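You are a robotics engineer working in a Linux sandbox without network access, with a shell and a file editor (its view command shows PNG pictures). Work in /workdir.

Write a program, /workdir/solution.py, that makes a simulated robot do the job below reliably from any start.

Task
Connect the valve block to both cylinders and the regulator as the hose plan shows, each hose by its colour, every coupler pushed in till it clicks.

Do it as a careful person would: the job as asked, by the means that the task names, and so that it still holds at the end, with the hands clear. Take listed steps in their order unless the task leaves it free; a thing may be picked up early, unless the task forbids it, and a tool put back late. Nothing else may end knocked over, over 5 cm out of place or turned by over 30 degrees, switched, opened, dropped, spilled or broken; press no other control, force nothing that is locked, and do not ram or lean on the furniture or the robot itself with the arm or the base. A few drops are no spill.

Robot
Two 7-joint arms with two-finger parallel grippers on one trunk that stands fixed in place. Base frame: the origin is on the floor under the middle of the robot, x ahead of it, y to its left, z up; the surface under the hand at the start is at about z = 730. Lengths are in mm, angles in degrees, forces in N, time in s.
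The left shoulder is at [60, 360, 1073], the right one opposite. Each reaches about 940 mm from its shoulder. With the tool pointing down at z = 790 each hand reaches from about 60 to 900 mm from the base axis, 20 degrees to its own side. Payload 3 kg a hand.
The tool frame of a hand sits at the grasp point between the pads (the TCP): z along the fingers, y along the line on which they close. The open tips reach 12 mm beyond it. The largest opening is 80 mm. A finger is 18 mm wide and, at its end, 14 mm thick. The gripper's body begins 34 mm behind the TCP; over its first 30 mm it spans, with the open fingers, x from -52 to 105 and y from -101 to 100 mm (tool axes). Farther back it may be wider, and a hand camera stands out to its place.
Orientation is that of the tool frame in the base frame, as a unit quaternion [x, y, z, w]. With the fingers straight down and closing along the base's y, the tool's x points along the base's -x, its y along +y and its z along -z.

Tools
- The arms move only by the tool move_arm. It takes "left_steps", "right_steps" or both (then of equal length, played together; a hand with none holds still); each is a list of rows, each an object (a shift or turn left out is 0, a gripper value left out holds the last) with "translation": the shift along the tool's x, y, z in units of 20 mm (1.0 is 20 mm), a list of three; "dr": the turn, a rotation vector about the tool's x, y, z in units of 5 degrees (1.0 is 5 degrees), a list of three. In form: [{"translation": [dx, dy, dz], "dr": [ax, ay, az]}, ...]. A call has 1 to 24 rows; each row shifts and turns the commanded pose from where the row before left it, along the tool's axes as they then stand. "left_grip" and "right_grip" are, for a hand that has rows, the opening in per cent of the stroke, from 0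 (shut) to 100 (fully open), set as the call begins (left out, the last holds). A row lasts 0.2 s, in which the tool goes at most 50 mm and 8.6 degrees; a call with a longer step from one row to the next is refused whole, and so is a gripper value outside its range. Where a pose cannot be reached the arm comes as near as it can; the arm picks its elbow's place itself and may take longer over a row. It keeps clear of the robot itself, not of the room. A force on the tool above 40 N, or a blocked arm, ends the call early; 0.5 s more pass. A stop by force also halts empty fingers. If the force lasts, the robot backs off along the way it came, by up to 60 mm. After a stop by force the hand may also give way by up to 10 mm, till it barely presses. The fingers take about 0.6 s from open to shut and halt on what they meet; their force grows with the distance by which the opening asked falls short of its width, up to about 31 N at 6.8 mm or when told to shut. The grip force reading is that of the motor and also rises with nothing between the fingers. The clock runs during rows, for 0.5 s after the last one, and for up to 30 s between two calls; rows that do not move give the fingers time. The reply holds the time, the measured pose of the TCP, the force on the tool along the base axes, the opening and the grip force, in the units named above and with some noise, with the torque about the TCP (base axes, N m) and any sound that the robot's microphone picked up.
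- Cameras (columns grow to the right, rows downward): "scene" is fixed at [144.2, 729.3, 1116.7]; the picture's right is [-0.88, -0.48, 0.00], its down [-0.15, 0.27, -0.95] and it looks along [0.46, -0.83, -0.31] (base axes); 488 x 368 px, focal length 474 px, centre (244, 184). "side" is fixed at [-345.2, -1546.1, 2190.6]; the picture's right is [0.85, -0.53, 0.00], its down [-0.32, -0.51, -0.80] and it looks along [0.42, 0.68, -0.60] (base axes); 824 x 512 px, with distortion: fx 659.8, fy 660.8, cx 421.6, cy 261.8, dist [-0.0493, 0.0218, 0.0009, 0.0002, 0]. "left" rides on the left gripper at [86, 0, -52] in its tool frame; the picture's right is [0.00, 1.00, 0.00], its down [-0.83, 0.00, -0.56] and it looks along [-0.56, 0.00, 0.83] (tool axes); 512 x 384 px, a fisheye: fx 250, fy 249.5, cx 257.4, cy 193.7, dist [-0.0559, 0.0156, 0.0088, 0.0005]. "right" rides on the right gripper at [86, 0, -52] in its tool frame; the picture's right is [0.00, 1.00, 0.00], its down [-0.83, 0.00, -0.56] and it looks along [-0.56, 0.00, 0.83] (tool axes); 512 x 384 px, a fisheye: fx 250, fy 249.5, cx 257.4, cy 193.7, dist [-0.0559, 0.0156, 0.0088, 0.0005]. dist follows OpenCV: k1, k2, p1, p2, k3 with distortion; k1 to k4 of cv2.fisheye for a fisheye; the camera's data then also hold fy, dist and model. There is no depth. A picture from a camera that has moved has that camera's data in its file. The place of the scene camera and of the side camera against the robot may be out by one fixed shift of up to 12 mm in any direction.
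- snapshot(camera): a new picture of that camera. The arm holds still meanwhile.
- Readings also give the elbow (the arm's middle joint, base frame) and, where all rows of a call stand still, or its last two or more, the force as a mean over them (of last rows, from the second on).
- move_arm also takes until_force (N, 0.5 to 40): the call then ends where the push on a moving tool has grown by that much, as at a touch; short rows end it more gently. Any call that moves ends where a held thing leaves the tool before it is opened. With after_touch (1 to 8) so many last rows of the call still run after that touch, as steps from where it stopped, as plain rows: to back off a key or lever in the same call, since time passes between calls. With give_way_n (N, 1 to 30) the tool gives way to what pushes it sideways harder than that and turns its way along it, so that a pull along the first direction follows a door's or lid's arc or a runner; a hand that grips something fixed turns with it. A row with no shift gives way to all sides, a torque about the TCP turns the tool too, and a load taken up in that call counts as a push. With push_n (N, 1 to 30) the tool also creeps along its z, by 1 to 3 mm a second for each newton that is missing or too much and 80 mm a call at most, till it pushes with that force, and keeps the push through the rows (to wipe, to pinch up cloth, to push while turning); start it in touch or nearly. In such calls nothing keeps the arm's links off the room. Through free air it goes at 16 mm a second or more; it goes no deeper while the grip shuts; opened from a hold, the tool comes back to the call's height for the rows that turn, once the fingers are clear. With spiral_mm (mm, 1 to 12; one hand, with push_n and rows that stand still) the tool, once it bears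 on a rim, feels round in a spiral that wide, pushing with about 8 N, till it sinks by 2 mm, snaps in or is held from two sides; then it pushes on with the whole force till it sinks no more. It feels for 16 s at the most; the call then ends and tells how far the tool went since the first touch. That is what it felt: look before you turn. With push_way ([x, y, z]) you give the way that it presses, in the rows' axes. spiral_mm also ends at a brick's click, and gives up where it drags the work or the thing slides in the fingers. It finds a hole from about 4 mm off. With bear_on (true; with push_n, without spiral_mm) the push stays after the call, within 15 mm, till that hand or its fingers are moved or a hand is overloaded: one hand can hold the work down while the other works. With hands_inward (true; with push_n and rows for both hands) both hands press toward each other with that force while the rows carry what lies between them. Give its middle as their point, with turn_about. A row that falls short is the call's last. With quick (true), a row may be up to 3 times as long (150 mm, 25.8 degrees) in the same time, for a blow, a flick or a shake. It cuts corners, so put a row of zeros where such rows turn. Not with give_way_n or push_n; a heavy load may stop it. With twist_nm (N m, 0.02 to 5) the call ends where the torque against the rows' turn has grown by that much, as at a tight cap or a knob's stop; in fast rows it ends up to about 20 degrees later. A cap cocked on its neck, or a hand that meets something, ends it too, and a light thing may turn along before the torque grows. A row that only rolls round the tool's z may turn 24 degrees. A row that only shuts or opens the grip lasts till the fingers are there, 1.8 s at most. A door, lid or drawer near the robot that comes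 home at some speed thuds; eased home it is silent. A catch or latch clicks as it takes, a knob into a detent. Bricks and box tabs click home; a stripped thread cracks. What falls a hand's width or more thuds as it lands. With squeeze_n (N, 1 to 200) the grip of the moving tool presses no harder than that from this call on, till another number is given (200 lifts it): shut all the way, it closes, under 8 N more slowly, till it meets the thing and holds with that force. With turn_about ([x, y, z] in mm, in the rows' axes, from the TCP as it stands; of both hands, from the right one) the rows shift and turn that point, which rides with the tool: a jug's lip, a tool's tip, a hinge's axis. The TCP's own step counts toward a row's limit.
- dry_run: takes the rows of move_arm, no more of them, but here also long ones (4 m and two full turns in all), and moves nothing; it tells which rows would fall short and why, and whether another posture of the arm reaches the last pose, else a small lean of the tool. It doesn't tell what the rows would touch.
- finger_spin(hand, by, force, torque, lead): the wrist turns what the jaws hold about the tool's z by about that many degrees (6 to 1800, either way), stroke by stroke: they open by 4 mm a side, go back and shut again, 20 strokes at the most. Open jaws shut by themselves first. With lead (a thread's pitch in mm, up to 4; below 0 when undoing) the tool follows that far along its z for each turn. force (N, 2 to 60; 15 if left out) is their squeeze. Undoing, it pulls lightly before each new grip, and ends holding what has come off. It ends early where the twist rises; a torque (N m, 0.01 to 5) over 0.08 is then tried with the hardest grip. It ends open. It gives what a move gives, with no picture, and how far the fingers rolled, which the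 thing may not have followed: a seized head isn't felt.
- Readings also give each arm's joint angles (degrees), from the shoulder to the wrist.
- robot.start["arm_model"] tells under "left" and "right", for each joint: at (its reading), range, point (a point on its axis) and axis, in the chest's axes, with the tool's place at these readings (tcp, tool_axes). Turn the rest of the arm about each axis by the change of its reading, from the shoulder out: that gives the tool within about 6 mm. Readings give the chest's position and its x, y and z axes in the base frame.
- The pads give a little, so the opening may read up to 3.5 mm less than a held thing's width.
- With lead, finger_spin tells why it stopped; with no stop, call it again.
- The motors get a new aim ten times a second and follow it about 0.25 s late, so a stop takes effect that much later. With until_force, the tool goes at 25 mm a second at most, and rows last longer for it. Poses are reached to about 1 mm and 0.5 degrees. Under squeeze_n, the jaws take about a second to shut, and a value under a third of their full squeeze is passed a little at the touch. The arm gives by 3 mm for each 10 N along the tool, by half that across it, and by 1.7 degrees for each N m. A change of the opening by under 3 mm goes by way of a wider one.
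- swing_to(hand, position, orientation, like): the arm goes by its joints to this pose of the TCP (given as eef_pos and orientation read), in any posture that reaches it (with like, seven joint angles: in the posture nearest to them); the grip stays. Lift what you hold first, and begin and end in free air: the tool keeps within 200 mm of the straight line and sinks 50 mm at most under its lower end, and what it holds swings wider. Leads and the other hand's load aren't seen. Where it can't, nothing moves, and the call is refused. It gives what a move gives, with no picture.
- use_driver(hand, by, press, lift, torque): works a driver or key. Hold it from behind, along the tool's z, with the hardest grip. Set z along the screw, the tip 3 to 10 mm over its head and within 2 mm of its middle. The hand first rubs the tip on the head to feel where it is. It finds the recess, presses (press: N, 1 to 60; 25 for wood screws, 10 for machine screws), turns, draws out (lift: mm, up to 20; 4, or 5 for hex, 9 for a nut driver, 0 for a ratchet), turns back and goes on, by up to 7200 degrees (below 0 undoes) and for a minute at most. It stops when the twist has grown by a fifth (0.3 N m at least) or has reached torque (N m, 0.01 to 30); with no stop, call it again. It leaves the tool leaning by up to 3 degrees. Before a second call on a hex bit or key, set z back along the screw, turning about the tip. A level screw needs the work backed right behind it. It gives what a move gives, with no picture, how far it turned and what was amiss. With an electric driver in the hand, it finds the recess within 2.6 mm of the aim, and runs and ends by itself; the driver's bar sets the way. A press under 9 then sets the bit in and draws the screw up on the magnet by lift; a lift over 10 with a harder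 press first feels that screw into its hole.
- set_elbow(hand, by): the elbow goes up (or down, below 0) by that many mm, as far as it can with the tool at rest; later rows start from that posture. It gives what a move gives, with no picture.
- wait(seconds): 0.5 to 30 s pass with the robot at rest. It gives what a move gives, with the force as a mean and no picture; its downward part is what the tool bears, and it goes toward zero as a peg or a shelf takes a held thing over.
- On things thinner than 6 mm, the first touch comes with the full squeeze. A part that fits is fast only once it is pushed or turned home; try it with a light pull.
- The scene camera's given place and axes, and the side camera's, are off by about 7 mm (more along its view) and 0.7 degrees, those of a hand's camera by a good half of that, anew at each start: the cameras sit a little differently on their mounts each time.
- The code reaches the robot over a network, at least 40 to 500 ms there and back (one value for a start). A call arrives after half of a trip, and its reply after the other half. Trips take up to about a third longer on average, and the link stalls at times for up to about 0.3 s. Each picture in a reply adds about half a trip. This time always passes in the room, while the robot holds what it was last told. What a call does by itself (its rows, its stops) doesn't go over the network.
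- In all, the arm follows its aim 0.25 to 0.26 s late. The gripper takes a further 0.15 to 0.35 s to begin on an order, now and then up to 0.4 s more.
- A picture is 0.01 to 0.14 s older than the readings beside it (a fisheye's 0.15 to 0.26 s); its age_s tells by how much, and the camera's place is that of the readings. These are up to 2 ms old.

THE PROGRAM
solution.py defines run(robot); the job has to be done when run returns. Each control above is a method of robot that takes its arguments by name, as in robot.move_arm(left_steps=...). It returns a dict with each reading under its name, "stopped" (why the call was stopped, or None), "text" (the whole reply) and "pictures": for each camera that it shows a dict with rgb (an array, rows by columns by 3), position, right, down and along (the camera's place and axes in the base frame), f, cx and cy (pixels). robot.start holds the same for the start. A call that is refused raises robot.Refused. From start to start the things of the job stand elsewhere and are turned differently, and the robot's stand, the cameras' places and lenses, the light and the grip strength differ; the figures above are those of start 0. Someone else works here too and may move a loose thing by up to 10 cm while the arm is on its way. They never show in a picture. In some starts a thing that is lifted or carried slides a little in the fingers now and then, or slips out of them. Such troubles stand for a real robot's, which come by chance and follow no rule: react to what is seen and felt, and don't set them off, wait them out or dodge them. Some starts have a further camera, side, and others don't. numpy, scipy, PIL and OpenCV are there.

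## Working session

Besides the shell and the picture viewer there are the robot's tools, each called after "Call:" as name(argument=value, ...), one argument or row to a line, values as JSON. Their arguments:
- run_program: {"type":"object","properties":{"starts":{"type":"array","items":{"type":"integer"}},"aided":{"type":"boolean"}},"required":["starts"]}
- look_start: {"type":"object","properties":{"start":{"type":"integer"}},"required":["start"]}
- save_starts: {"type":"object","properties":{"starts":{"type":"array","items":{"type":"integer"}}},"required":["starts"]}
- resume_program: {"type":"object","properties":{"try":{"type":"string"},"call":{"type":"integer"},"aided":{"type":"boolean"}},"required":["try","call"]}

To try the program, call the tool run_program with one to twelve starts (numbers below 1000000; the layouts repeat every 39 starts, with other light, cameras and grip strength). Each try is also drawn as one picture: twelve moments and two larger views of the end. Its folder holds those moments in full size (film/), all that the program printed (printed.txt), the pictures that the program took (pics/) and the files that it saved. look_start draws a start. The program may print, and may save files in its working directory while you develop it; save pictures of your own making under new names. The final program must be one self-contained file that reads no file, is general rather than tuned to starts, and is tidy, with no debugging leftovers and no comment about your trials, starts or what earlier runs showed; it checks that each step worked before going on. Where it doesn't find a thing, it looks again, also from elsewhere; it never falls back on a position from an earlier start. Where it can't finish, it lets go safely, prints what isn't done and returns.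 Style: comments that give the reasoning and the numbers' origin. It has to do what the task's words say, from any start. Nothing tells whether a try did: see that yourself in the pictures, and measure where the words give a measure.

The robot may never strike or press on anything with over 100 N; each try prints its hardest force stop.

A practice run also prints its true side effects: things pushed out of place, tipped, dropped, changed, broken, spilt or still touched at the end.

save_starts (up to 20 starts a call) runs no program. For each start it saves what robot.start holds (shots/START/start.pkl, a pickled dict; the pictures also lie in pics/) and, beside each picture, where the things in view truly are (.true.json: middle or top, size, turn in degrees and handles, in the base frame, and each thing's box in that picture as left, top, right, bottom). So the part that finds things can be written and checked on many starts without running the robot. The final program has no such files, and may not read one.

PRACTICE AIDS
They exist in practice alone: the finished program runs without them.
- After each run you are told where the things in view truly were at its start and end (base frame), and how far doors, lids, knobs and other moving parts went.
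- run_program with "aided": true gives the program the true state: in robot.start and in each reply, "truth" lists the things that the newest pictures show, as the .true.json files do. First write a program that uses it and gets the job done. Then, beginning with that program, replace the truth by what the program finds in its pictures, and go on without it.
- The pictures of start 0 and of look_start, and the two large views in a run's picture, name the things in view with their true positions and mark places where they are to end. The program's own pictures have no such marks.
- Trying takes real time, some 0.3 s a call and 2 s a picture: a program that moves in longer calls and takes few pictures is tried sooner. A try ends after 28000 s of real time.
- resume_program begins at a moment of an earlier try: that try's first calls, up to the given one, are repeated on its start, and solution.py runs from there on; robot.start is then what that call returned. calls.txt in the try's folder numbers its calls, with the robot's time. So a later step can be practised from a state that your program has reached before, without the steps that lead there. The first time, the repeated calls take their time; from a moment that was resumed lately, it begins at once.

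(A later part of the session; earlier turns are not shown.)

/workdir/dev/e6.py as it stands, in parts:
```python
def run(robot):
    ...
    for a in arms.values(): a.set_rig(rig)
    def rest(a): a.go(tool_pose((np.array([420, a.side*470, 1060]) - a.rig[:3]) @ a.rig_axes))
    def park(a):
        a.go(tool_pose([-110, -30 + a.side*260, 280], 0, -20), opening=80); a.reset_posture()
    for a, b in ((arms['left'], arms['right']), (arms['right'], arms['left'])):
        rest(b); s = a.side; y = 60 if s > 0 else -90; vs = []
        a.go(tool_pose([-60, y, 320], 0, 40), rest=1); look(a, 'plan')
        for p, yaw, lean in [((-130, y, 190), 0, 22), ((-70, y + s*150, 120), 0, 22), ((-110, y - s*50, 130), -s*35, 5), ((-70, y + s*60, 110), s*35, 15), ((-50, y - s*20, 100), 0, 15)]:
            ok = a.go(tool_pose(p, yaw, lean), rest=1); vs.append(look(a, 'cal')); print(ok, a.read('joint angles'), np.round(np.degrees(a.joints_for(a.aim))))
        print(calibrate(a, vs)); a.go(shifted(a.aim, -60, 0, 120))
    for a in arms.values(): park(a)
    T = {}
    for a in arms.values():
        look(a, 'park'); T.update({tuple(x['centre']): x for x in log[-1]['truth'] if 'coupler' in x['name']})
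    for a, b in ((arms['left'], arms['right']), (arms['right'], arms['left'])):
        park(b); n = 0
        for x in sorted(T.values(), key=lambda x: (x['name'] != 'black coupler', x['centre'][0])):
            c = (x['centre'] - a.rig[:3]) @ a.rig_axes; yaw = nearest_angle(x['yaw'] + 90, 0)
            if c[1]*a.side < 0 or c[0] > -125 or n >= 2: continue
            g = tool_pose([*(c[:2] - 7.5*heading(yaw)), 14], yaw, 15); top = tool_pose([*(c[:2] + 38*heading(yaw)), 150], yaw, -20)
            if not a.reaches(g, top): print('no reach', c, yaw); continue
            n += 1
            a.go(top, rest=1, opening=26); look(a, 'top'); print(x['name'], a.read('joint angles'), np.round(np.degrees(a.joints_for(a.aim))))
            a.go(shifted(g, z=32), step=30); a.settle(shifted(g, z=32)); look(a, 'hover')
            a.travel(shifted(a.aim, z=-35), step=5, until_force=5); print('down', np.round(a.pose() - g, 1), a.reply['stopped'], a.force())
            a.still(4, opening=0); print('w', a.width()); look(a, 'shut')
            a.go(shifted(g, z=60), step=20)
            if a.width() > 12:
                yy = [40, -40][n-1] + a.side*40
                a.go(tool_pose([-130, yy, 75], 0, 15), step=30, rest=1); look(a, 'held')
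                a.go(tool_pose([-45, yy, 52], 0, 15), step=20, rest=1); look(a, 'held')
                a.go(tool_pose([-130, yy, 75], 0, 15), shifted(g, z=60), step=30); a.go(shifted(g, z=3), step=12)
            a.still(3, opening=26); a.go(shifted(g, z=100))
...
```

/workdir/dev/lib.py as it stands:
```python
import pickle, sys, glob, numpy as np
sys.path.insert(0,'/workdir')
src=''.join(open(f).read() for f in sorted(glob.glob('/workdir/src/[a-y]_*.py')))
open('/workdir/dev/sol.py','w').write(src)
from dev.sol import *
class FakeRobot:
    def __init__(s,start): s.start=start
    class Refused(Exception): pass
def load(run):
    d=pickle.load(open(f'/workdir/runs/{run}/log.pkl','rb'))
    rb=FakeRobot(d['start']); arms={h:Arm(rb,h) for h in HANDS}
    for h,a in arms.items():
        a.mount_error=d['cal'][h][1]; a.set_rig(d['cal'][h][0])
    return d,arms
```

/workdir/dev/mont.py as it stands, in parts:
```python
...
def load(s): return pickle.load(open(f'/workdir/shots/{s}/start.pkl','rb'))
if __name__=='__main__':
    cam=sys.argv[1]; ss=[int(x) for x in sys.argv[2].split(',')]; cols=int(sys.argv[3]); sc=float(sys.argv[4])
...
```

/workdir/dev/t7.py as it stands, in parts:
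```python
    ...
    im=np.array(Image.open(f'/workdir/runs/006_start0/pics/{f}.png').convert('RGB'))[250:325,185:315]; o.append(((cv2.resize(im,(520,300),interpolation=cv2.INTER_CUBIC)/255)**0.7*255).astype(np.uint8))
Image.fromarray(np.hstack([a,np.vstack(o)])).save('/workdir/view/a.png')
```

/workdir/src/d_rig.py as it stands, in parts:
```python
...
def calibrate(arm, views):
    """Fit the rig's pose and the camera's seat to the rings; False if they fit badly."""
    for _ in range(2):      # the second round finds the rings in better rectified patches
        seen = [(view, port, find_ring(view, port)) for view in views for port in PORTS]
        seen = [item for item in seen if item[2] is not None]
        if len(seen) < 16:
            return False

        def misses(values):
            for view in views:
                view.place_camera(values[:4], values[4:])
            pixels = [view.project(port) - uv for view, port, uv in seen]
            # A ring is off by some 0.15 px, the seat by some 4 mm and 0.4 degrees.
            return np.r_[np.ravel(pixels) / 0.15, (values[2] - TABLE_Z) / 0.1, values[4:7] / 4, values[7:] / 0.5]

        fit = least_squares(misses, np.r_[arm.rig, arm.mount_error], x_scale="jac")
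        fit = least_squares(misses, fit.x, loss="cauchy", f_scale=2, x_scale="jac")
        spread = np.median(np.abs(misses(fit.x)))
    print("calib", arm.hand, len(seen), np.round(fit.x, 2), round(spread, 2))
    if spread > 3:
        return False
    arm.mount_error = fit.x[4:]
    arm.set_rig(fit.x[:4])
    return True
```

```bash
cd /workdir; sed -e 's/rest=1/rest=2/g' -e "s/; print(ok, a.read('joint angles'), np.round(np.degrees(a.joints_for(a.aim))))//" -e "s/a.settle(shifted(g, z=32)); look(a, 'hover')/a.settle(shifted(g, z=32)); look(a, 'hover'); print('hover', np.round(g), np.round(a.pose()-shifted(g,z=32),1), a.read('joint angles'), np.round(np.degrees(a.joints_for(g))))/" -e "s/, a.reply\['stopped'\], a.force())/, bool(a.reply['stopped']))/" -e "s/; print(x\['name'\], a.read('joint angles'), np.round(np.degrees(a.joints_for(a.aim))))/; print(x['name'])/" dev/e6.py > dev/e7.py; sed -i 's/print("calib", arm.hand, len(seen), np.round(fit.x, 2), round(spread, 2))/print("calib", arm.hand, len(seen), np.round(fit.x, 2).tolist(), round(spread, 2))/' src/d_rig.py; cat src/[a-d]_*.py dev/e7.py > solution.py
```

```text
(no output)
```

Call:
run_program(
  starts=[39,44,59,53,73,48,61,66],
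  aided=true,
)

```text
start 39: the program ran to its end; ended at 154 s after 98 calls; force stops 1, the hardest at 40 N; side effects: none; picture: runs/010_start39/film.png
truly, at the start (base frame, mm): red air hose middle [526.0, 22.0, 734.0]; red coupler middle [501.0, 278.0, 737.0], turned 5.0 degrees; red coupler middle [550.0, -234.0, 737.0], turned -175.0 degrees; yellow air hose middle [449.0, 23.0, 734.0]; yellow coupler middle [460.0, 280.0, 737.0], turned -2.0 degrees; yellow coupler middle [438.0, -235.0, 737.0], turned 178.0 degrees; green air hose middle [668.0, -117.0, 734.0]; green coupler middle [688.0, 140.0, 737.0], turned -4.0 degrees; green coupler middle [650.0, -374.0, 737.0], turned 178.0 degrees; black air hose middle [501.0, -86.0, 734.0]; black coupler middle [514.0, 171.0, 738.0], turned -5.0 degrees; black coupler middle [491.0, -343.0, 737.0], turned 177.0 degrees; blue air hose middle [631.0, 51.0, 735.0]; blue coupler middle [588.0, 304.0, 737.0], turned 9.0 degrees; blue coupler middle [697.0, -198.0, 738.0], turned -160.0 degrees; hose plan middle [904.0, -59.0, 898.0], turned -93.0 degrees
truly, at the end (base frame, mm): red air hose middle [511.0, -16.0, 736.0]; red coupler middle [579.0, 221.0, 739.0], turned 141.0 degrees; red coupler middle [567.0, -252.0, 737.0], turned 30.0 degrees; yellow air hose middle [437.0, 22.0, 734.0]; yellow coupler middle [460.0, 278.0, 737.0], turned -4.0 degrees; yellow coupler middle [405.0, -234.0, 737.0], turned 172.0 degrees; green air hose middle [668.0, -117.0, 734.0]; green coupler middle [688.0, 140.0, 737.0], turned -4.0 degrees; green coupler middle [650.0, -374.0, 737.0], turned 178.0 degrees; black air hose middle [494.0, -82.0, 738.0]; black coupler middle [513.0, 175.0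, 738.0], turned -4.0 degrees; black coupler middle [483.0, -340.0, 737.0], turned 179.0 degrees; blue air hose middle [632.0, 51.0, 735.0]; blue coupler middle [590.0, 305.0, 737.0], turned 10.0 degrees; blue coupler middle [697.0, -198.0, 738.0], turned -160.0 degrees; hose plan middle [904.0, -59.0, 898.0], turned -93.0 degrees
[ 7.16e+02 -2.00e+01  7.30e+02 -4.00e-01]
calib left 22 [709.64, -19.85, 730.02, -0.07, -1.89, -7.79, 2.2, -0.25, -0.15, 0.29] 0.51
True
calib right 25 [710.16, -19.5, 730.0, -0.01, 3.68, -1.89, -6.84, 0.07, -0.02, -0.37] 0.46
True
black coupler
hover [-197.  183.   14.   85.   15.    0.] [ 0.5 -0.1 -0.1  0.1  0.   0.1] [54.7, 29.7, -26.5, 132.9, -1.8, 26.8, 117.2] [ 79.  47. -45. 129.  41.  30.  88.]
down [ 0.3 -1.1  2.1  0.   0.2  0.3] True
w 16.1
yellow coupler
hover [-250.  292.   14.   88.   15.    0.] [-0.4  0.2 -0.6  0.5 -0.  -0.8] [73.9, 31.3, -47.0, 149.1, 30.3, 17.6, 88.8] [ 76.  41. -45. 144.  51.  20.  74.]
down [ 0.1  1.4  0.6  0.1  0.  -0.3] True
w 15.7
black coupler
hover [-219. -316.   14.  -93.   15.    0.] [ 0.  -0.5 -0.6  0.  -0.1  0.3] [39.0, 23.8, -30.4, 146.7, -9.8, 15.9, 112.9] [ 65.  43. -45. 141.  50.  21.  71.]
down [ 1.1 -1.3 14.7  0.  -0.1  0.2] True
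w 0.0
yellow coupler
hover [-272. -208.   14.  -92.   15.    0.] [ 0.2 -0.3 -0.  -0.3 -0.1  0.5] [80.3, 30.1, -47.5, 149.0, 27.9, 21.1, 100.4] [ 82.  40. -45. 145.  47.  22.  87.]
down [ 1.1  0.1 13.5 -0.3 -0.1  0.5] True
w 0.0

start 44: the program ran to its end; ended at 199 s after 107 calls; force stops 1, the hardest at 40 N; side effects: none; picture: runs/010_start44/film.png
truly, at the start (base frame, mm): red air hose middle [550.0, 129.0, 734.0]; red coupler middle [547.0, 387.0, 737.0], turned 0.0 degrees; red coupler middle [564.0, -128.0, 737.0], turned -173.0 degrees; yellow air hose middle [486.0, -43.0, 735.0]; yellow coupler middle [434.0, 209.0, 737.0], turned 11.0 degrees; yellow coupler middle [537.0, -295.0, 737.0], turned -170.0 degrees; green air hose middle [645.0, 91.0, 734.0]; green coupler middle [633.0, 349.0, 737.0], turned 3.0 degrees; green coupler middle [656.0, -166.0, 737.0], turned -177.0 degrees; black air hose middle [508.0, 60.0, 734.0]; black coupler middle [510.0, 317.0, 737.0], turned -1.0 degrees; black coupler middle [504.0, -198.0, 737.0], turned -179.0 degrees; blue air hose middle [597.0, -1.0, 734.0]; blue coupler middle [610.0, 256.0, 737.0], turned -3.0 degrees; blue coupler middle [584.0, -258.0, 737.0], turned 177.0 degrees
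truly, at the end (base frame, mm): red air hose middle [550.0, 129.0, 734.0]; red coupler middle [547.0, 387.0, 737.0], turned 0.0 degrees; red coupler middle [564.0, -128.0, 737.0], turned -173.0 degrees; yellow air hose middle [473.0, -52.0, 735.0]; yellow coupler middle [397.0, 193.0, 737.0], turned 17.0 degrees; yellow coupler middle [538.0, -301.0, 737.0], turned -170.0 degrees; green air hose middle [645.0, 91.0, 734.0]; green coupler middle [633.0, 349.0, 737.0], turned 3.0 degrees; green coupler middle [656.0, -166.0, 737.0], turned -177.0 degrees; black air hose middle [479.0, 54.0, 734.0]; black coupler middle [512.0, 309.0, 737.0], turned -7.0 degrees; black coupler middle [487.0, -201.0, 737.0], turned -167.0 degrees; blue air hose middle [597.0, -1.0, 734.0]; blue coupler middle [610.0, 256.0, 737.0], turned -3.0 degrees; blue coupler middle [584.0, -258.0, 737.0], turned 177.0 degrees; hose plan middle [890.0, 68.0, 898.0], turned -84.0 degrees
[ 7.08000000e+02  8.20000000e+01  7.30000000e+02 -7.10542736e-14]
calib left 25 [709.64, 80.38, 730.01, 0.02, -2.29, -1.12, -4.92, -0.23, 0.05, -0.09] 0.48
True
calib right 22 [710.17, 80.89, 730.01, 0.08, 1.92, 1.13, 3.44, -0.09, -0.17, -0.44] 0.6
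True
black coupler
hover [-200.  229.   14.   89.   15.    0.] [-0.3  0.3  0.5 -0.5  0.   0.1] [38.6, 24.9, -27.5, 142.8, -11.0, 18.3, 112.3] [ 67.  44. -45. 138.  48.  22.  71.]
down [ 0.7  0.1  0.3 -0.5  0.   0.1] True
w 15.8
yellow coupler
hover [-274.  121.   14.  101.   15.    0.] [ 0.2  0.5  0.2  0.2 -0.2  0.1] [80.3, 29.8, -46.1, 146.1, 25.8, 26.0, 112.8] [ 83.  39. -45. 143.  43.  27. 101.]
down [ 1.3  2.3  0.1  0.2 -0.1 -0.1] True
w 15.7
black coupler
hover [-207. -271.   14.  -89.   15.    0.] [ 0.7 -0.3 -0.  -0.1  0.2  0.1] [57.6, 29.2, -30.8, 136.4, 2.3, 25.3, 116.1] [ 78.  45. -45. 132.  41.  29.  89.]
down [ 1.1 -0.1 14.8 -0.2  0.3  0. ] True
w 0.2
yellow coupler
hover [-175. -368.   14.  -80.   15.    0.] [ 0.6  0.2  0.5 -0.1 -0.3 -0.1] [64.6, 37.7, -45.1, 137.0, 32.1, 21.8, 74.6] [ 67.  47. -45. 133.  49.  23.  64.]
down [-0.3  0.7  0.1 -0.  -0.2 -0.1] True
w 16.0

start 59: the program ran to its end; ended at 161 s after 112 calls; force stops 0; side effects: none; picture: runs/010_start59/film.png
truly, at the start (base frame, mm): red air hose middle [663.0, -161.0, 734.0]; red coupler middle [668.0, 96.0, 737.0], turned -1.0 degrees; red coupler middle [658.0, -419.0, 737.0], turned 179.0 degrees; yellow air hose middle [487.0, -215.0, 734.0]; yellow coupler middle [438.0, 37.0, 737.0], turned 11.0 degrees; yellow coupler middle [537.0, -468.0, 737.0], turned -169.0 degrees; green air hose middle [612.0, -40.0, 735.0]; green coupler middle [545.0, 208.0, 737.0], turned 15.0 degrees; green coupler middle [643.0, -292.0, 737.0], turned 177.0 degrees; black air hose middle [499.0, -86.0, 734.0]; black coupler middle [466.0, 169.0, 737.0], turned 7.0 degrees; black coupler middle [532.0, -342.0, 737.0], turned -173.0 degrees; blue air hose middle [602.0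, -61.0, 734.0]; blue coupler middle [627.0, 195.0, 737.0], turned -1.0 degrees; blue coupler middle [579.0, -317.0, 737.0], turned -178.0 degrees; hose plan middle [890.0, -163.0, 898.0], turned -88.0 degrees
truly, at the end (base frame, mm): red air hose middle [665.0, -161.0, 734.0]; red coupler middle [668.0, 96.0, 737.0], turned -1.0 degrees; red coupler middle [670.0, -419.0, 737.0], turned -177.0 degrees; yellow air hose middle [467.0, -222.0, 734.0]; yellow coupler middle [375.0, 18.0, 737.0], turned 22.0 degrees; yellow coupler middle [537.0, -469.0, 737.0], turned -169.0 degrees; green air hose middle [584.0, -45.0, 735.0]; green coupler middle [544.0, 210.0, 737.0], turned 13.0 degrees; green coupler middle [608.0, -301.0, 737.0], turned -176.0 degrees; black air hose middle [489.0, -87.0, 734.0]; black coupler middle [441.0, 166.0, 737.0], turned 11.0 degrees; black coupler middle [532.0, -341.0, 737.0], turned -171.0 degrees; blue air hose middle [602.0, -61.0, 734.0]; blue coupler middle [627.0, 195.0, 737.0], turned -1.0 degrees; blue coupler middle [574.0, -317.0, 737.0], turned 178.0 degrees; hose plan middle [890.0, -163.0, 898.0], turned -88.0 degrees
[710.  -70.  730.   -0.8]
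calib left 20 [710.35, -68.98, 730.01, -0.05, -2.19, -2.38, 13.24, -0.48, 0.01, -0.03] 0.62
True
calib right 27 [710.08, -68.79, 730.01, -0.05, 2.36, 1.98, -0.06, -0.31, 0.04, -0.52] 0.48
True
black coupler
hover [-244.  230.   14.   97.   15.    0.] [-0.5  0.1  0.3 -0.4 -0.3  0.2] [73.2, 30.7, -39.3, 138.5, 17.6, 28.5, 116.7] [ 83.  43. -45. 135.  41.  31. 102.]
down [-0.  -0.7  0.2 -0.4 -0.3  0.2] True
w 15.8
no reach [-272.44218471  105.73922237    6.98530066] 101.0
green coupler
hover [-164.  270.   14.  105.   15.    0.] [-0.7 -0.2 -0.3  0.1  0.2  0.1] [77.6, 49.1, -53.0, 124.3, 42.0, 42.5, 100.9] [ 70.  49. -45. 123.  39.  37. 103.]
down [-0.5 -0.7 -0.  -0.   0.2 -0. ] True
w 15.7
black coupler
hover [-179. -266.   14.  -83.   15.    0.] [ 0.3  0.2  0.8  0.3  0.5 -0. ] [36.2, 26.8, -28.5, 140.8, -10.8, 16.4, 103.5] [ 63.  46. -45. 135.  51.  22.  60.]
down [ 0.8 -0.4  5.7  0.3  0.5 -0.1] True
w 14.9
yellow coupler
hover [-174. -392.   14.  -79.   15.    0.] [-0.4  0.  -0.  -0.1  0.1 -0.1] [31.7, 31.5, -35.1, 140.8, 14.9, 10.4, 65.7] [ 49.  49. -45. 133.  63.  19.  32.]
down [-0.4  0.7  0.1 -0.   0.  -0.1] True
w 15.8

start 53: the program ran to its end; ended at 188 s after 104 calls; force stops 1, the hardest at 40 N; side effects: none; picture: runs/010_start53/film.png
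truly, at the start (base frame, mm): red air hose middle [556.0, 125.0, 737.0]; red coupler middle [524.0, 381.0, 738.0], turned 12.0 degrees; red coupler middle [577.0, -131.0, 737.0], turned 180.0 degrees; yellow air hose middle [470.0, 48.0, 734.0]; yellow coupler middle [476.0, 306.0, 737.0], turned -1.0 degrees; yellow coupler middle [463.0, -209.0, 737.0], turned 178.0 degrees; green air hose middle [666.0, 134.0, 734.0]; green coupler middle [643.0, 390.0, 737.0], turned 5.0 degrees; green coupler middle [688.0, -123.0, 737.0], turned -175.0 degrees; black air hose middle [528.0, -11.0, 734.0]; black coupler middle [581.0, 233.0, 747.0], turned -25.0 degrees; black coupler middle [548.0, -265.0, 737.0], turned -168.0 degrees; blue air hose middle [587.0, 11.0, 734.0]; blue coupler middle [582.0, 268.0, 737.0], turned 1.0 degrees; blue coupler middle [592.0, -247.0, 737.0], turned -179.0 degrees; hose plan middle [888.0, -10.0, 898.0], turned -85.0 degrees
truly, at the end (base frame, mm): red air hose middle [542.0, 116.0, 738.0]; red coupler middle [518.0, 372.0, 737.0], turned 9.0 degrees; red coupler middle [572.0, -140.0, 737.0], turned -172.0 degrees; yellow air hose middle [443.0, 55.0, 734.0]; yellow coupler middle [477.0, 308.0, 737.0], turned -16.0 degrees; yellow coupler middle [451.0, -201.0, 737.0], turned -174.0 degrees; green air hose middle [666.0, 134.0, 734.0]; green coupler middle [643.0, 390.0, 737.0], turned 5.0 degrees; green coupler middle [688.0, -123.0, 737.0], turned -175.0 degrees; black air hose middle [538.0, 2.0, 734.0]; black coupler middle [596.0, 248.0, 738.0], turned -20.0 degrees; black coupler middle [544.0, -253.0, 737.0], turned -168.0 degrees; blue air hose middle [587.0, 12.0, 733.0]; blue coupler middle [580.0, 270.0, 738.0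], turned 2.0 degrees; blue coupler middle [592.0, -245.0, 737.0], turned -179.0 degrees; hose plan middle [888.0, -10.0, 898.0], turned -85.0 degrees
[7.08e+02 7.80e+01 7.30e+02 4.00e-01]
calib left 23 [709.61, 81.27, 730.0, -0.07, -0.61, -2.58, 3.67, -0.89, -0.2, 0.25] 0.36
True
calib right 27 [710.03, 81.22, 729.99, -0.06, 1.67, -0.43, -2.77, -0.35, 0.31, -0.03] 0.34
True
black coupler
hover [-132.  145.   14.   65.   15.    0.] [ 0.3  0.2  0.7  0.2 -0.3  0. ] [27.3, 29.8, -11.4, 128.8, -24.8, 21.7, 105.8] [ 70.  51. -45. 125.  49.  25.  55.]
down [-0.  -1.1  0.3  0.2 -0.3  0. ] True
w 15.9
yellow coupler
hover [-234.  217.   14.   89.   15.    0.] [-0.7 -0.3 -0.4  0.3 -0.1 -0.1] [44.4, 22.7, -30.5, 148.4, -11.7, 15.7, 116.0] [ 71.  42. -45. 143.  51.  20.  71.]
down [-0.5 -1.  -0.1  0.3 -0.1 -0.1] True
w 16.0
black coupler
hover [-163. -339.   14.  -78.   15.    0.] [ 0.4  0.4  0.5 -0.2 -0.2  0. ] [42.2, 29.0, -25.9, 135.3, -7.1, 20.3, 104.0] [ 69.  48. -45. 131.  47.  25.  67.]
down [ 1.   0.5  0.2 -0.2 -0.2  0. ] True
w 15.9
yellow coupler
hover [-246. -283.   14.  -92.   15.    0.] [ 0.4 -0.2  0.4  0.1  0.2 -0.1] [66.0, 26.9, -36.7, 143.5, 7.7, 23.2, 115.9] [ 81.  42. -45. 139.  43.  26.  92.]
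down [ 1.1 -1.2 14.6  0.4  0.1 -0.3] True
w 0.0

start 73: the program ran to its end; ended at 171 s after 106 calls; force stops 0; side effects: none; picture: runs/010_start73/film.png
truly, at the start (base frame, mm): red air hose middle [694.0, -45.0, 734.0]; red coupler middle [696.0, 213.0, 737.0], turned 0.0 degrees; red coupler middle [692.0, -302.0, 737.0], turned 180.0 degrees; yellow air hose middle [522.0, -170.0, 734.0]; yellow coupler middle [466.0, 81.0, 737.0], turned 11.0 degrees; yellow coupler middle [581.0, -420.0, 737.0], turned -167.0 degrees; green air hose middle [642.0, 33.0, 734.0]; green coupler middle [609.0, 289.0, 737.0], turned 7.0 degrees; green coupler middle [675.0, -222.0, 737.0], turned -173.0 degrees; black air hose middle [516.0, 48.0, 734.0]; black coupler middle [510.0, 305.0, 737.0], turned 1.0 degrees; black coupler middle [524.0, -210.0, 738.0], turned -179.0 degrees; blue air hose middle [622.0, -109.0, 734.0]; blue coupler middle [604.0, 148.0, 737.0], turned 4.0 degrees; blue coupler middle [639.0, -365.0, 737.0], turned -176.0 degrees; hose plan middle [906.0, -9.0, 898.0], turned -89.0 degrees
truly, at the end (base frame, mm): red air hose middle [694.0, -45.0, 734.0]; red coupler middle [696.0, 213.0, 737.0], turned 0.0 degrees; red coupler middle [692.0, -302.0, 737.0], turned 180.0 degrees; yellow air hose middle [498.0, -175.0, 734.0]; yellow coupler middle [394.0, 60.0, 737.0], turned 25.0 degrees; yellow coupler middle [581.0, -418.0, 737.0], turned -166.0 degrees; green air hose middle [642.0, 33.0, 734.0]; green coupler middle [609.0, 289.0, 737.0], turned 7.0 degrees; green coupler middle [675.0, -222.0, 737.0], turned -173.0 degrees; black air hose middle [510.0, 39.0, 734.0]; black coupler middle [511.0,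 296.0, 737.0], turned -1.0 degrees; black coupler middle [511.0, -218.0, 738.0], turned -180.0 degrees; blue air hose middle [622.0, -109.0, 734.0]; blue coupler middle [604.0, 148.0, 737.0], turned 4.0 degrees; blue coupler middle [639.0, -365.0, 737.0], turned -176.0 degrees; hose plan middle [906.0, -9.0, 898.0], turned -89.0 degrees
[710.  -18.  730.   -0.8]
calib left 23 [709.19, -20.0, 730.01, -0.18, -1.56, -3.83, -3.83, -0.13, -0.01, 0.02] 0.44
True
calib right 29 [709.86, -18.73, 730.01, -0.03, -0.31, 2.52, 1.59, -0.19, -0.16, -0.17] 0.39
True
black coupler
hover [-200.  317.   14.   91.   15.    0.] [ 0.3 -0.8 -0.  -0.  -0.4  0.1] [37.4, 24.8, -25.0, 141.9, -11.6, 19.7, 115.9] [ 68.  44. -45. 137.  46.  23.  76.]
down [ 0.7  0.1  0.2 -0.  -0.3  0.1] True
w 16.1
yellow coupler
hover [-242.   93.   14.  101.   15.    0.] [-0.2 -0.3 -0.4 -0.   0.  -0.1] [88.8, 42.7, -47.7, 126.3, 34.4, 41.3, 117.1] [ 87.  48. -45. 124.  39.  40. 115.]
down [-1.3 -1.1  5.8 -0.   0.1 -0. ] True
w 15.6
black coupler
hover [-186. -184.   14.  -89.   15.    0.] [ 0.2  0.8 -0.3  0.1 -0.1 -0.2] [49.3, 29.1, -25.7, 133.7, -2.8, 26.2, 117.4] [ 74.  47. -45. 130.  41.  30.  88.]
down [-0.4  2.1 14.8  0.1 -0.1 -0.3] True
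w 0.1
yellow coupler
hover [-130. -394.   14.  -77.   15.    0.] [ 0.3  0.2 -0.2 -0.1  0.1  0.2] [44.1, 39.2, -40.6, 132.1, 31.6, 17.8, 57.6] [ -7.  33.   0. 128. -48.  19. 116.]
down [ 0.3  2.2  0.2 -0.1 -0.   0.2] True
w 16.0

start 48: the program ran to its end; ended at 171 s after 108 calls; force stops 2, the hardest at 40 N; side effects: none; picture: runs/010_start48/film.png
truly, at the start (base frame, mm): red air hose middle [559.0, -104.0, 734.0]; red coupler middle [558.0, 154.0, 737.0], turned 1.0 degrees; red coupler middle [562.0, -361.0, 737.0], turned -178.0 degrees; yellow air hose middle [450.0, -111.0, 734.0]; yellow coupler middle [444.0, 146.0, 737.0], turned 2.0 degrees; yellow coupler middle [459.0, -369.0, 737.0], turned -177.0 degrees; green air hose middle [687.0, -131.0, 734.0]; green coupler middle [674.0, 126.0, 737.0], turned 2.0 degrees; green coupler middle [698.0, -388.0, 737.0], turned -179.0 degrees; black air hose middle [535.0, -12.0, 734.0]; black coupler middle [555.0, 241.0, 737.0], turned -12.0 degrees; black coupler middle [576.0, -264.0, 738.0], turned -160.0 degrees; blue air hose middle [643.0, -49.0, 734.0]; blue coupler middle [605.0, 206.0, 737.0], turned 9.0 degrees; blue coupler middle [662.0, -304.0, 737.0], turned 180.0 degrees; hose plan middle [880.0, -28.0, 898.0], turned -92.0 degrees
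truly, at the end (base frame, mm): red air hose middle [549.0, -103.0, 735.0]; red coupler middle [544.0, 154.0, 737.0], turned -1.0 degrees; red coupler middle [562.0, -360.0, 737.0], turned -178.0 degrees; yellow air hose middle [444.0, -111.0, 734.0]; yellow coupler middle [436.0, 147.0, 737.0], turned 2.0 degrees; yellow coupler middle [448.0, -369.0, 737.0], turned -179.0 degrees; green air hose middle [687.0, -131.0, 734.0]; green coupler middle [674.0, 126.0, 737.0], turned 2.0 degrees; green coupler middle [698.0, -388.0, 737.0], turned -179.0 degrees; black air hose middle [543.0, -11.0, 735.0]; black coupler middle [523.0, 245.0, 737.0], turned 0.0 degrees; black coupler middle [585.0, -265.0, 737.0], turned -168.0 degrees; blue air hose middle [643.0, -49.0, 734.0]; blue coupler middle [605.0, 206.0, 737.0], turned 9.0 degrees; blue coupler middle [662.0, -304.0, 737.0], turned 180.0 degrees; hose plan middle [880.0, -28.0, 898.0], turned -92.0 degrees
[ 7.1e+02 -6.8e+01  7.3e+02  4.0e-01]
calib left 30 [709.46, -69.34, 729.99, -0.04, -0.07, 1.11, -6.92, -0.15, -0.19, 0.5] 0.38
True
calib right 26 [709.84, -68.99, 730.01, 0.04, 4.56, -1.0, 6.89, -0.15, -0.45, 0.43] 0.59
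True
black coupler
hover [-156.  303.   14.   78.   15.    0.] [-0.6 -0.1  0.   0.1  0.2  0.1] [42.9, 30.0, -24.4, 132.6, -8.0, 22.4, 106.6] [ 70.  49. -45. 128.  45.  27.  71.]
down [-0.7  1.1  0.2 -0.1  0.2 -0. ] True
w 15.9
yellow coupler
hover [-265.  208.   14.   92.   15.    0.] [-0.4  0.5  0.2 -0.1 -0.2  0.4] [77.4, 29.7, -39.3, 140.2, 16.6, 27.7, 116.8] [ 87.  42. -45. 137.  41.  30. 101.]
down [ 0.6 -1.4  0.2 -0.1 -0.   0.4] True
w 15.7
black coupler
hover [-137. -188.   14.  -70.   15.    0.] [ 0.7 -0.5 -0.4 -0.2 -0.2 -0.1] [37.5, 30.8, -22.8, 131.4, -10.0, 19.6, 97.3] [ 67.  50. -45. 126.  49.  25.  57.]
down [ 0.3 -0.7  4.5 -0.2 -0.2 -0.1] True
w 14.7
no reach [-251.04831999 -299.83898331    6.9890376 ] -87.0
red coupler
hover [-148. -284.   14.  -88.   15.    0.] [ 1.  -0.1  0.1 -0.2  0.4 -0. ] [39.2, 31.9, -32.4, 134.6, 3.6, 20.1, 95.2] [ 58.  48. -45. 130.  47.  25.  65.]
down [-0.4  0.5  0.3 -0.2  0.4 -0. ] True
w 16.0

start 61: the program ran to its end; ended at 160 s after 97 calls; force stops 0; side effects: none; picture: runs/010_start61/film.png
truly, at the start (base frame, mm): red air hose middle [612.0, -151.0, 734.0]; red coupler middle [559.0, 101.0, 737.0], turned 11.0 degrees; red coupler middle [666.0, -403.0, 737.0], turned -168.0 degrees; yellow air hose middle [483.0, 23.0, 735.0]; yellow coupler middle [533.0, 276.0, 737.0], turned -9.0 degrees; yellow coupler middle [419.0, -226.0, 737.0], turned 166.0 degrees; green air hose middle [689.0, 55.0, 734.0]; green coupler middle [688.0, 313.0, 737.0], turned 0.0 degrees; green coupler middle [689.0, -202.0, 737.0], turned -180.0 degrees; black air hose middle [498.0, -8.0, 734.0]; black coupler middle [477.0, 248.0, 737.0], turned 3.0 degrees; black coupler middle [510.0, -265.0, 737.0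], turned -180.0 degrees; blue air hose middle [624.0, -29.0, 735.0]; blue coupler middle [628.0, 226.0, 737.0], turned 8.0 degrees; blue coupler middle [552.0, -271.0, 738.0], turned 153.0 degrees
truly, at the end (base frame, mm): red air hose middle [612.0, -151.0, 734.0]; red coupler middle [559.0, 101.0, 737.0], turned 11.0 degrees; red coupler middle [666.0, -403.0, 737.0], turned -168.0 degrees; yellow air hose middle [472.0, 29.0, 735.0]; yellow coupler middle [538.0, 278.0, 737.0], turned -12.0 degrees; yellow coupler middle [401.0, -219.0, 737.0], turned 164.0 degrees; green air hose middle [689.0, 55.0, 734.0]; green coupler middle [688.0, 313.0, 737.0], turned 0.0 degrees; green coupler middle [689.0, -202.0, 737.0], turned -180.0 degrees; black air hose middle [479.0, -8.0, 734.0]; black coupler middle [476.0, 249.0, 737.0], turned -1.0 degrees; black coupler middle [500.0, -265.0, 737.0], turned -173.0 degrees; blue air hose middle [624.0, -29.0, 735.0]; blue coupler middle [628.0, 226.0, 737.0], turned 8.0 degrees; blue coupler middle [552.0, -271.0, 738.0], turned 153.0 degrees; hose plan middle [905.0, -56.0, 898.0], turned -91.0 degrees
[ 7.02e+02 -2.40e+01  7.30e+02  4.00e-01]
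calib left 29 [710.07, -19.12, 730.02, 0.02, 3.83, 4.84, 1.55, -0.32, -0.15, -0.14] 0.39
True
calib right 27 [710.26, -19.4, 730.0, 0.04, 3.23, 1.32, -0.03, -0.51, 0.26, 0.49] 0.63
True
black coupler
hover [-233.  260.   14.   93.   15.    0.] [ 0.2 -0.2 -1.   0.1 -0.1  0.2] [55.9, 25.6, -33.0, 144.1, 1.5, 21.2, 116.4] [ 76.  42. -45. 140.  44.  25.  87.]
down [ 0.6 -0.1  0.2  0.1 -0.1  0.2] True
w 15.8
yellow coupler
hover [-178.  288.   14.   81.   15.    0.] [-0.5  0.1  0.5  0.1  0.2 -0. ] [70.4, 40.0, -47.9, 136.4, 36.6, 24.1, 75.2] [ 69.  47. -45. 133.  47.  24.  68.]
down [-0.9 -0.8  0.2  0.1  0.1 -0. ] True
w 15.7
black coupler
hover [-200. -238.   14.  -90.   15.    0.] [ 0.5 -0.2  0.6 -0.3  0.4  0.3] [45.1, 26.1, -27.2, 140.1, -7.8, 21.6, 117.4] [ 71.  45. -45. 136.  44.  25.  81.]
down [ 1.3  0.7 15.  -0.3  0.4  0.3] True
w 0.0
yellow coupler
hover [-290. -199.   14. -104.   15.    0.] [ 0.2 -0.3 -0.1  0.4 -0.1 -0. ] [86.8, 31.8, -51.3, 148.7, 35.1, 26.8, 107.5] [ 83.  38. -45. 146.  44.  25. 102.]
down [-0.4 -0.2 14.9  0.4 -0.1 -0. ] True
w 0.0

start 66: the program ran to its end; ended at 137 s after 97 calls; force stops 0; side effects: none; picture: runs/010_start66/film.png
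truly, at the start (base frame, mm): red air hose middle [693.0, -67.0, 738.0]; red coupler middle [666.0, 185.0, 738.0], turned 21.0 degrees; red coupler middle [650.0, -318.0, 737.0], turned 164.0 degrees; yellow air hose middle [465.0, -60.0, 734.0]; yellow coupler middle [449.0, 197.0, 737.0], turned 3.0 degrees; yellow coupler middle [480.0, -317.0, 737.0], turned -177.0 degrees; green air hose middle [666.0, -199.0, 734.0]; green coupler middle [576.0, 39.0, 737.0], turned 29.0 degrees; green coupler middle [694.0, -451.0, 737.0], turned 175.0 degrees; black air hose middle [536.0, -201.0, 734.0]; black coupler middle [518.0, 56.0, 737.0], turned 4.0 degrees; black coupler middle [554.0, -458.0, 737.0], turned -176.0 degrees; blue air hose middle [566.0, -60.0, 734.0]; blue coupler middle [526.0, 194.0, 737.0], turned 9.0 degrees; blue coupler middle [606.0, -315.0, 737.0], turned -171.0 degrees; hose plan middle [871.0, -122.0, 898.0], turned -91.0 degrees
truly, at the end (base frame, mm): red air hose middle [693.0, -67.0, 738.0]; red coupler middle [666.0, 185.0, 738.0], turned 21.0 degrees; red coupler middle [650.0, -318.0, 737.0], turned 164.0 degrees; yellow air hose middle [442.0, -61.0, 734.0]; yellow coupler middle [452.0, 196.0, 737.0], turned 0.0 degrees; yellow coupler middle [419.0, -318.0, 737.0], turned 174.0 degrees; green air hose middle [666.0, -199.0, 734.0]; green coupler middle [576.0, 39.0, 737.0], turned 29.0 degrees; green coupler middle [694.0, -451.0, 737.0], turned 175.0 degrees; black air hose middle [526.0, -200.0, 734.0]; black coupler middle [517.0, 57.0, 737.0], turned 2.0 degrees; black coupler middle [553.0, -457.0, 737.0], turned -170.0 degrees; blue air hose middle [567.0, -61.0, 734.0]; blue coupler middle [526.0, 193.0, 737.0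], turned 10.0 degrees; blue coupler middle [607.0, -316.0, 737.0], turned -171.0 degrees; hose plan middle [871.0, -122.0, 898.0], turned -91.0 degrees
[ 7.12e+02 -1.16e+02  7.30e+02 -4.00e-01]
calib left 24 [709.89, -118.96, 730.01, 0.08, 4.73, 0.26, 0.48, 0.16, 0.24, -0.0] 0.34
True
calib right 25 [710.42, -119.81, 729.98, -0.01, -4.22, 0.73, -1.8, 0.2, -0.11, -0.18] 0.39
True
black coupler
hover [-191.  168.   14.   94.   15.    0.] [-0.4 -0.4 -0.3  0.1  0.2  0. ] [76.4, 43.4, -39.2, 116.2, 23.5, 42.0, 117.8] [ 83.  53. -45. 114.  38.  44. 109.]
down [ 0.7 -2.   5.7  0.1  0.2 -0.2] True
w 15.5
yellow coupler
hover [-260.  309.   14.   93.   15.    0.] [ 0.2  0.3 -0.5 -0.2 -0.1  0.4] [92.3, 40.8, -54.6, 141.7, 44.9, 32.0, 92.6] [ 83.  41. -45. 140.  43.  26.  95.]
down [-0.3 -0.   0.3 -0.2 -0.1  0.4] True
w 15.8
black coupler
hover [-157. -331.   14.  -86.   15.    0.] [ 0.   0.8 -0.5 -0.3 -0.1  0.2] [23.3, 30.1, -28.7, 136.9, -3.5, 14.5, 87.8] [ 48.  49. -45. 131.  55.  22.  47.]
down [-1.5  0.6 14.7 -0.3 -0.1  0.2] True
w 0.0
yellow coupler
hover [-231. -190.   14.  -87.   15.    0.] [-0.3  0.1 -0.4 -0.1 -0.  -0.2] [49.1, 24.4, -35.0, 148.6, -3.4, 14.7, 106.4] [ 70.  43. -45. 143.  53.  20.  66.]
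down [ 1.5  1.4  0.1 -0.  -0.1 -0.2] True
w 0.1
```

```bash
cd /workdir/dev; cat > show.py <<'EOF'
import pickle,sys,cv2,numpy as np,glob
def sheet(ims,cols,scale=1,out='/workdir/view/a.png'):
    ims=[cv2.resize(np.ascontiguousarray(i),None,fx=scale,fy=scale,interpolation=cv2.INTER_CUBIC if scale>1 else cv2.INTER_AREA) for i in ims]
    h=max(i.shape[0] for i in ims); w=max(i.shape[1] for i in ims)
    rows=(len(ims)+cols-1)//cols; S=np.zeros((rows*(h+2),cols*(w+2),3),np.uint8)
    for k,i in enumerate(ims):
        if i.ndim==2: i=np.repeat(i[...,None],3,2)
        r,c=divmod(k,cols); S[r*(h+2):r*(h+2)+i.shape[0],c*(w+2):c*(w+2)+i.shape[1]]=np.clip(i,0,255)
    cv2.imwrite(out,S[...,::-1])
if __name__=='__main__':
    tags=sys.argv[2].split(','); ims=[]
    for run in sys.argv[1].split(','):
        d=pickle.load(open(glob.glob(f'/workdir/runs/{run}/log.pkl')[0],'rb'))
        ims+=[e['pic']['rgb'][:300] for e in d['log'] if e['tag'] in tags]
    sheet(ims[:int(sys.argv[5])] if len(sys.argv)>5 else ims,int(sys.argv[3]),float(sys.argv[4]))
EOF
python show.py 010_start53 park,plan,top,hover,shut,held 4 0.9 20
```

```text
(no output)
```

View /workdir/view/a.png

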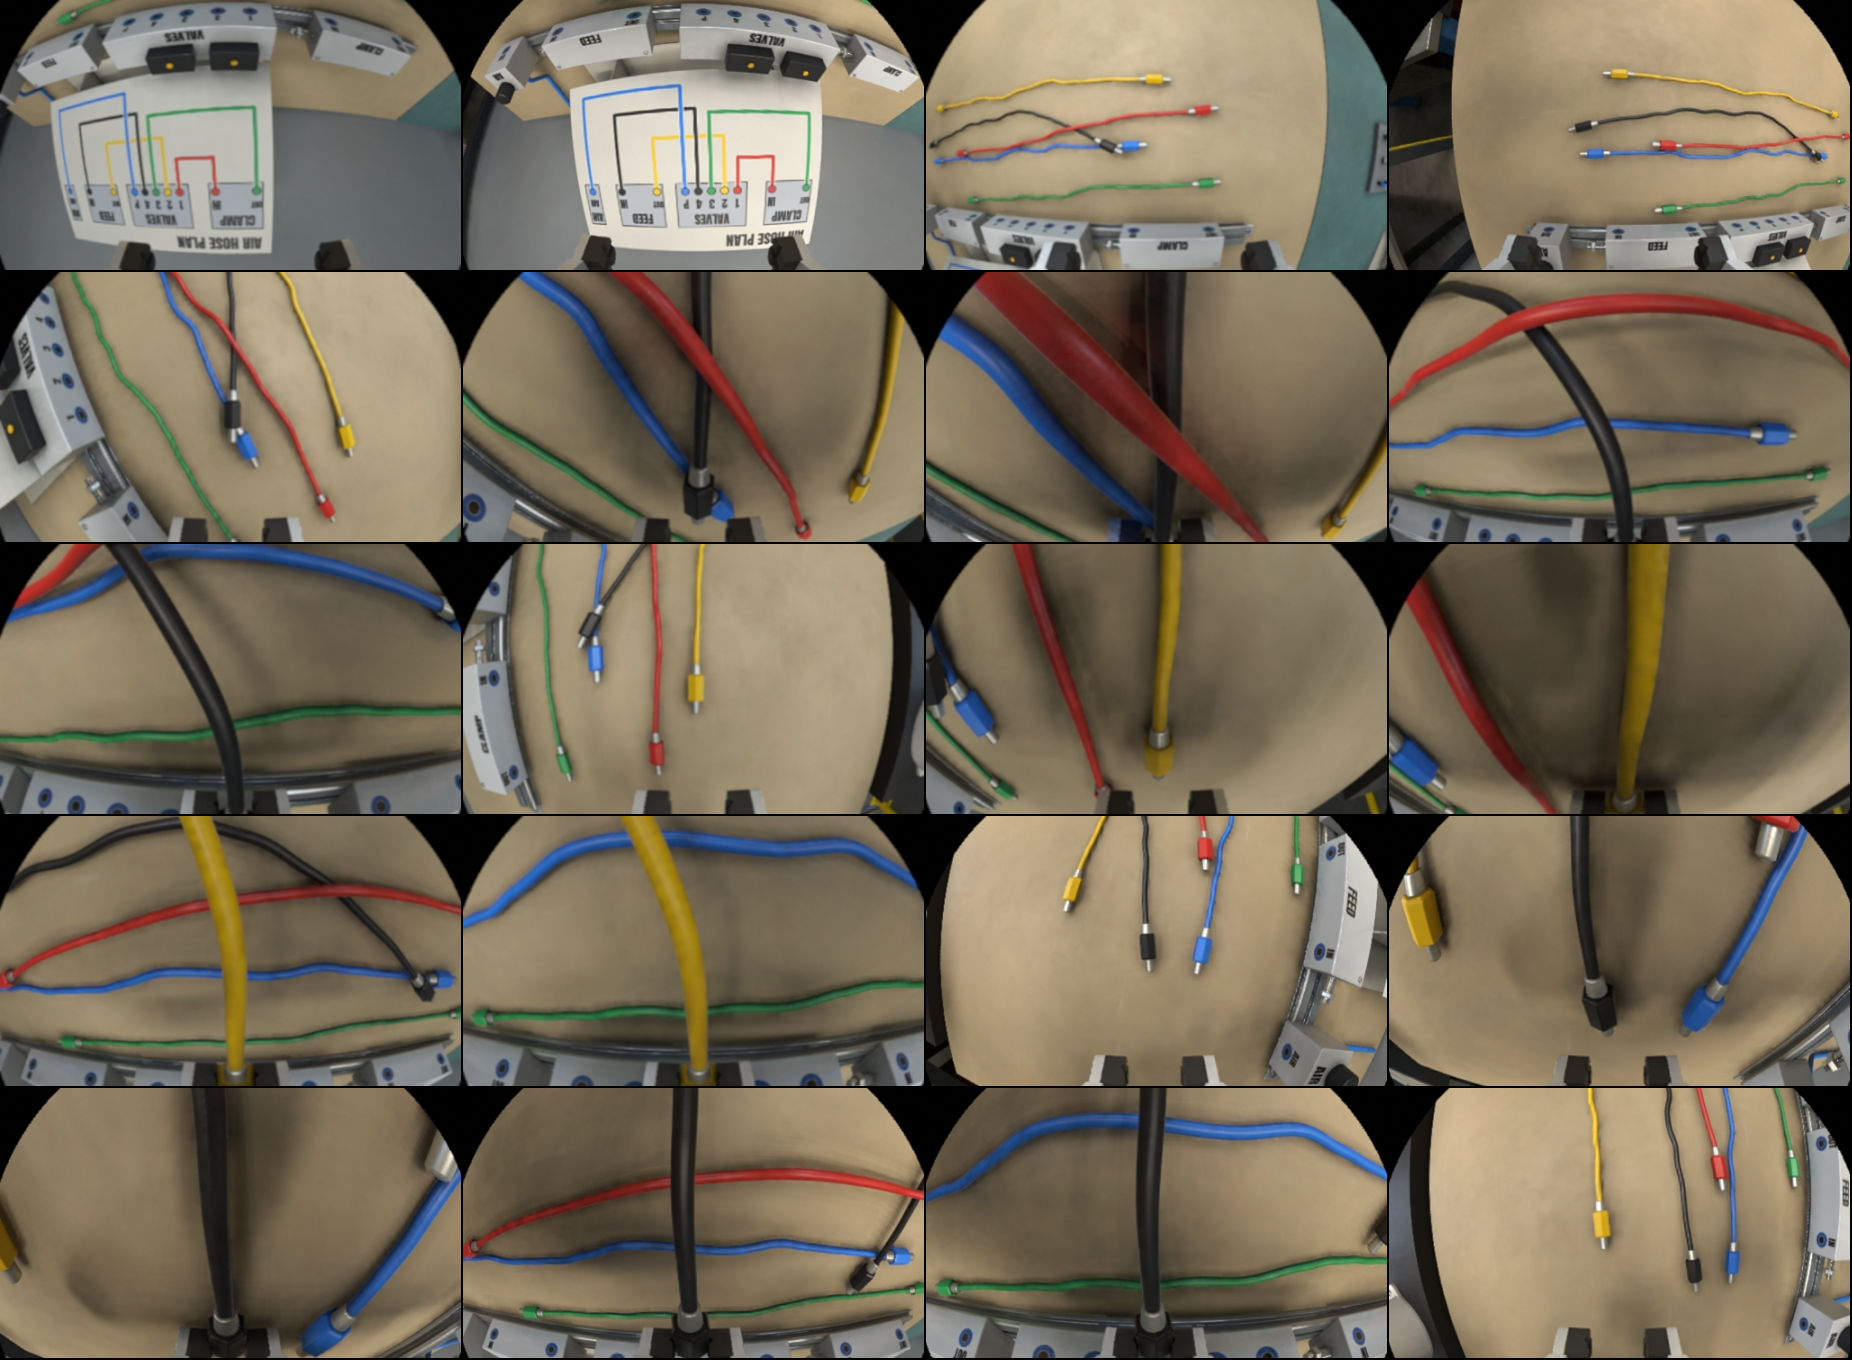

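```bash
cd /workdir/dev; cat > t12.py <<'EOF'
from lib import *
from show import sheet
ims=[]
for run in sorted(glob.glob('/workdir/runs/010_*')):
    d,arms=load(run.split('/')[-1])
    n=0
    for e in d['log']:
        if e['tag']=='held':
            n+=1
            if n%2: ims.append(e['pic']['rgb'][240:370,192:322])
sheet(ims,7,2)
print(len(ims))
EOF
python t12.py
```

```text
23
```

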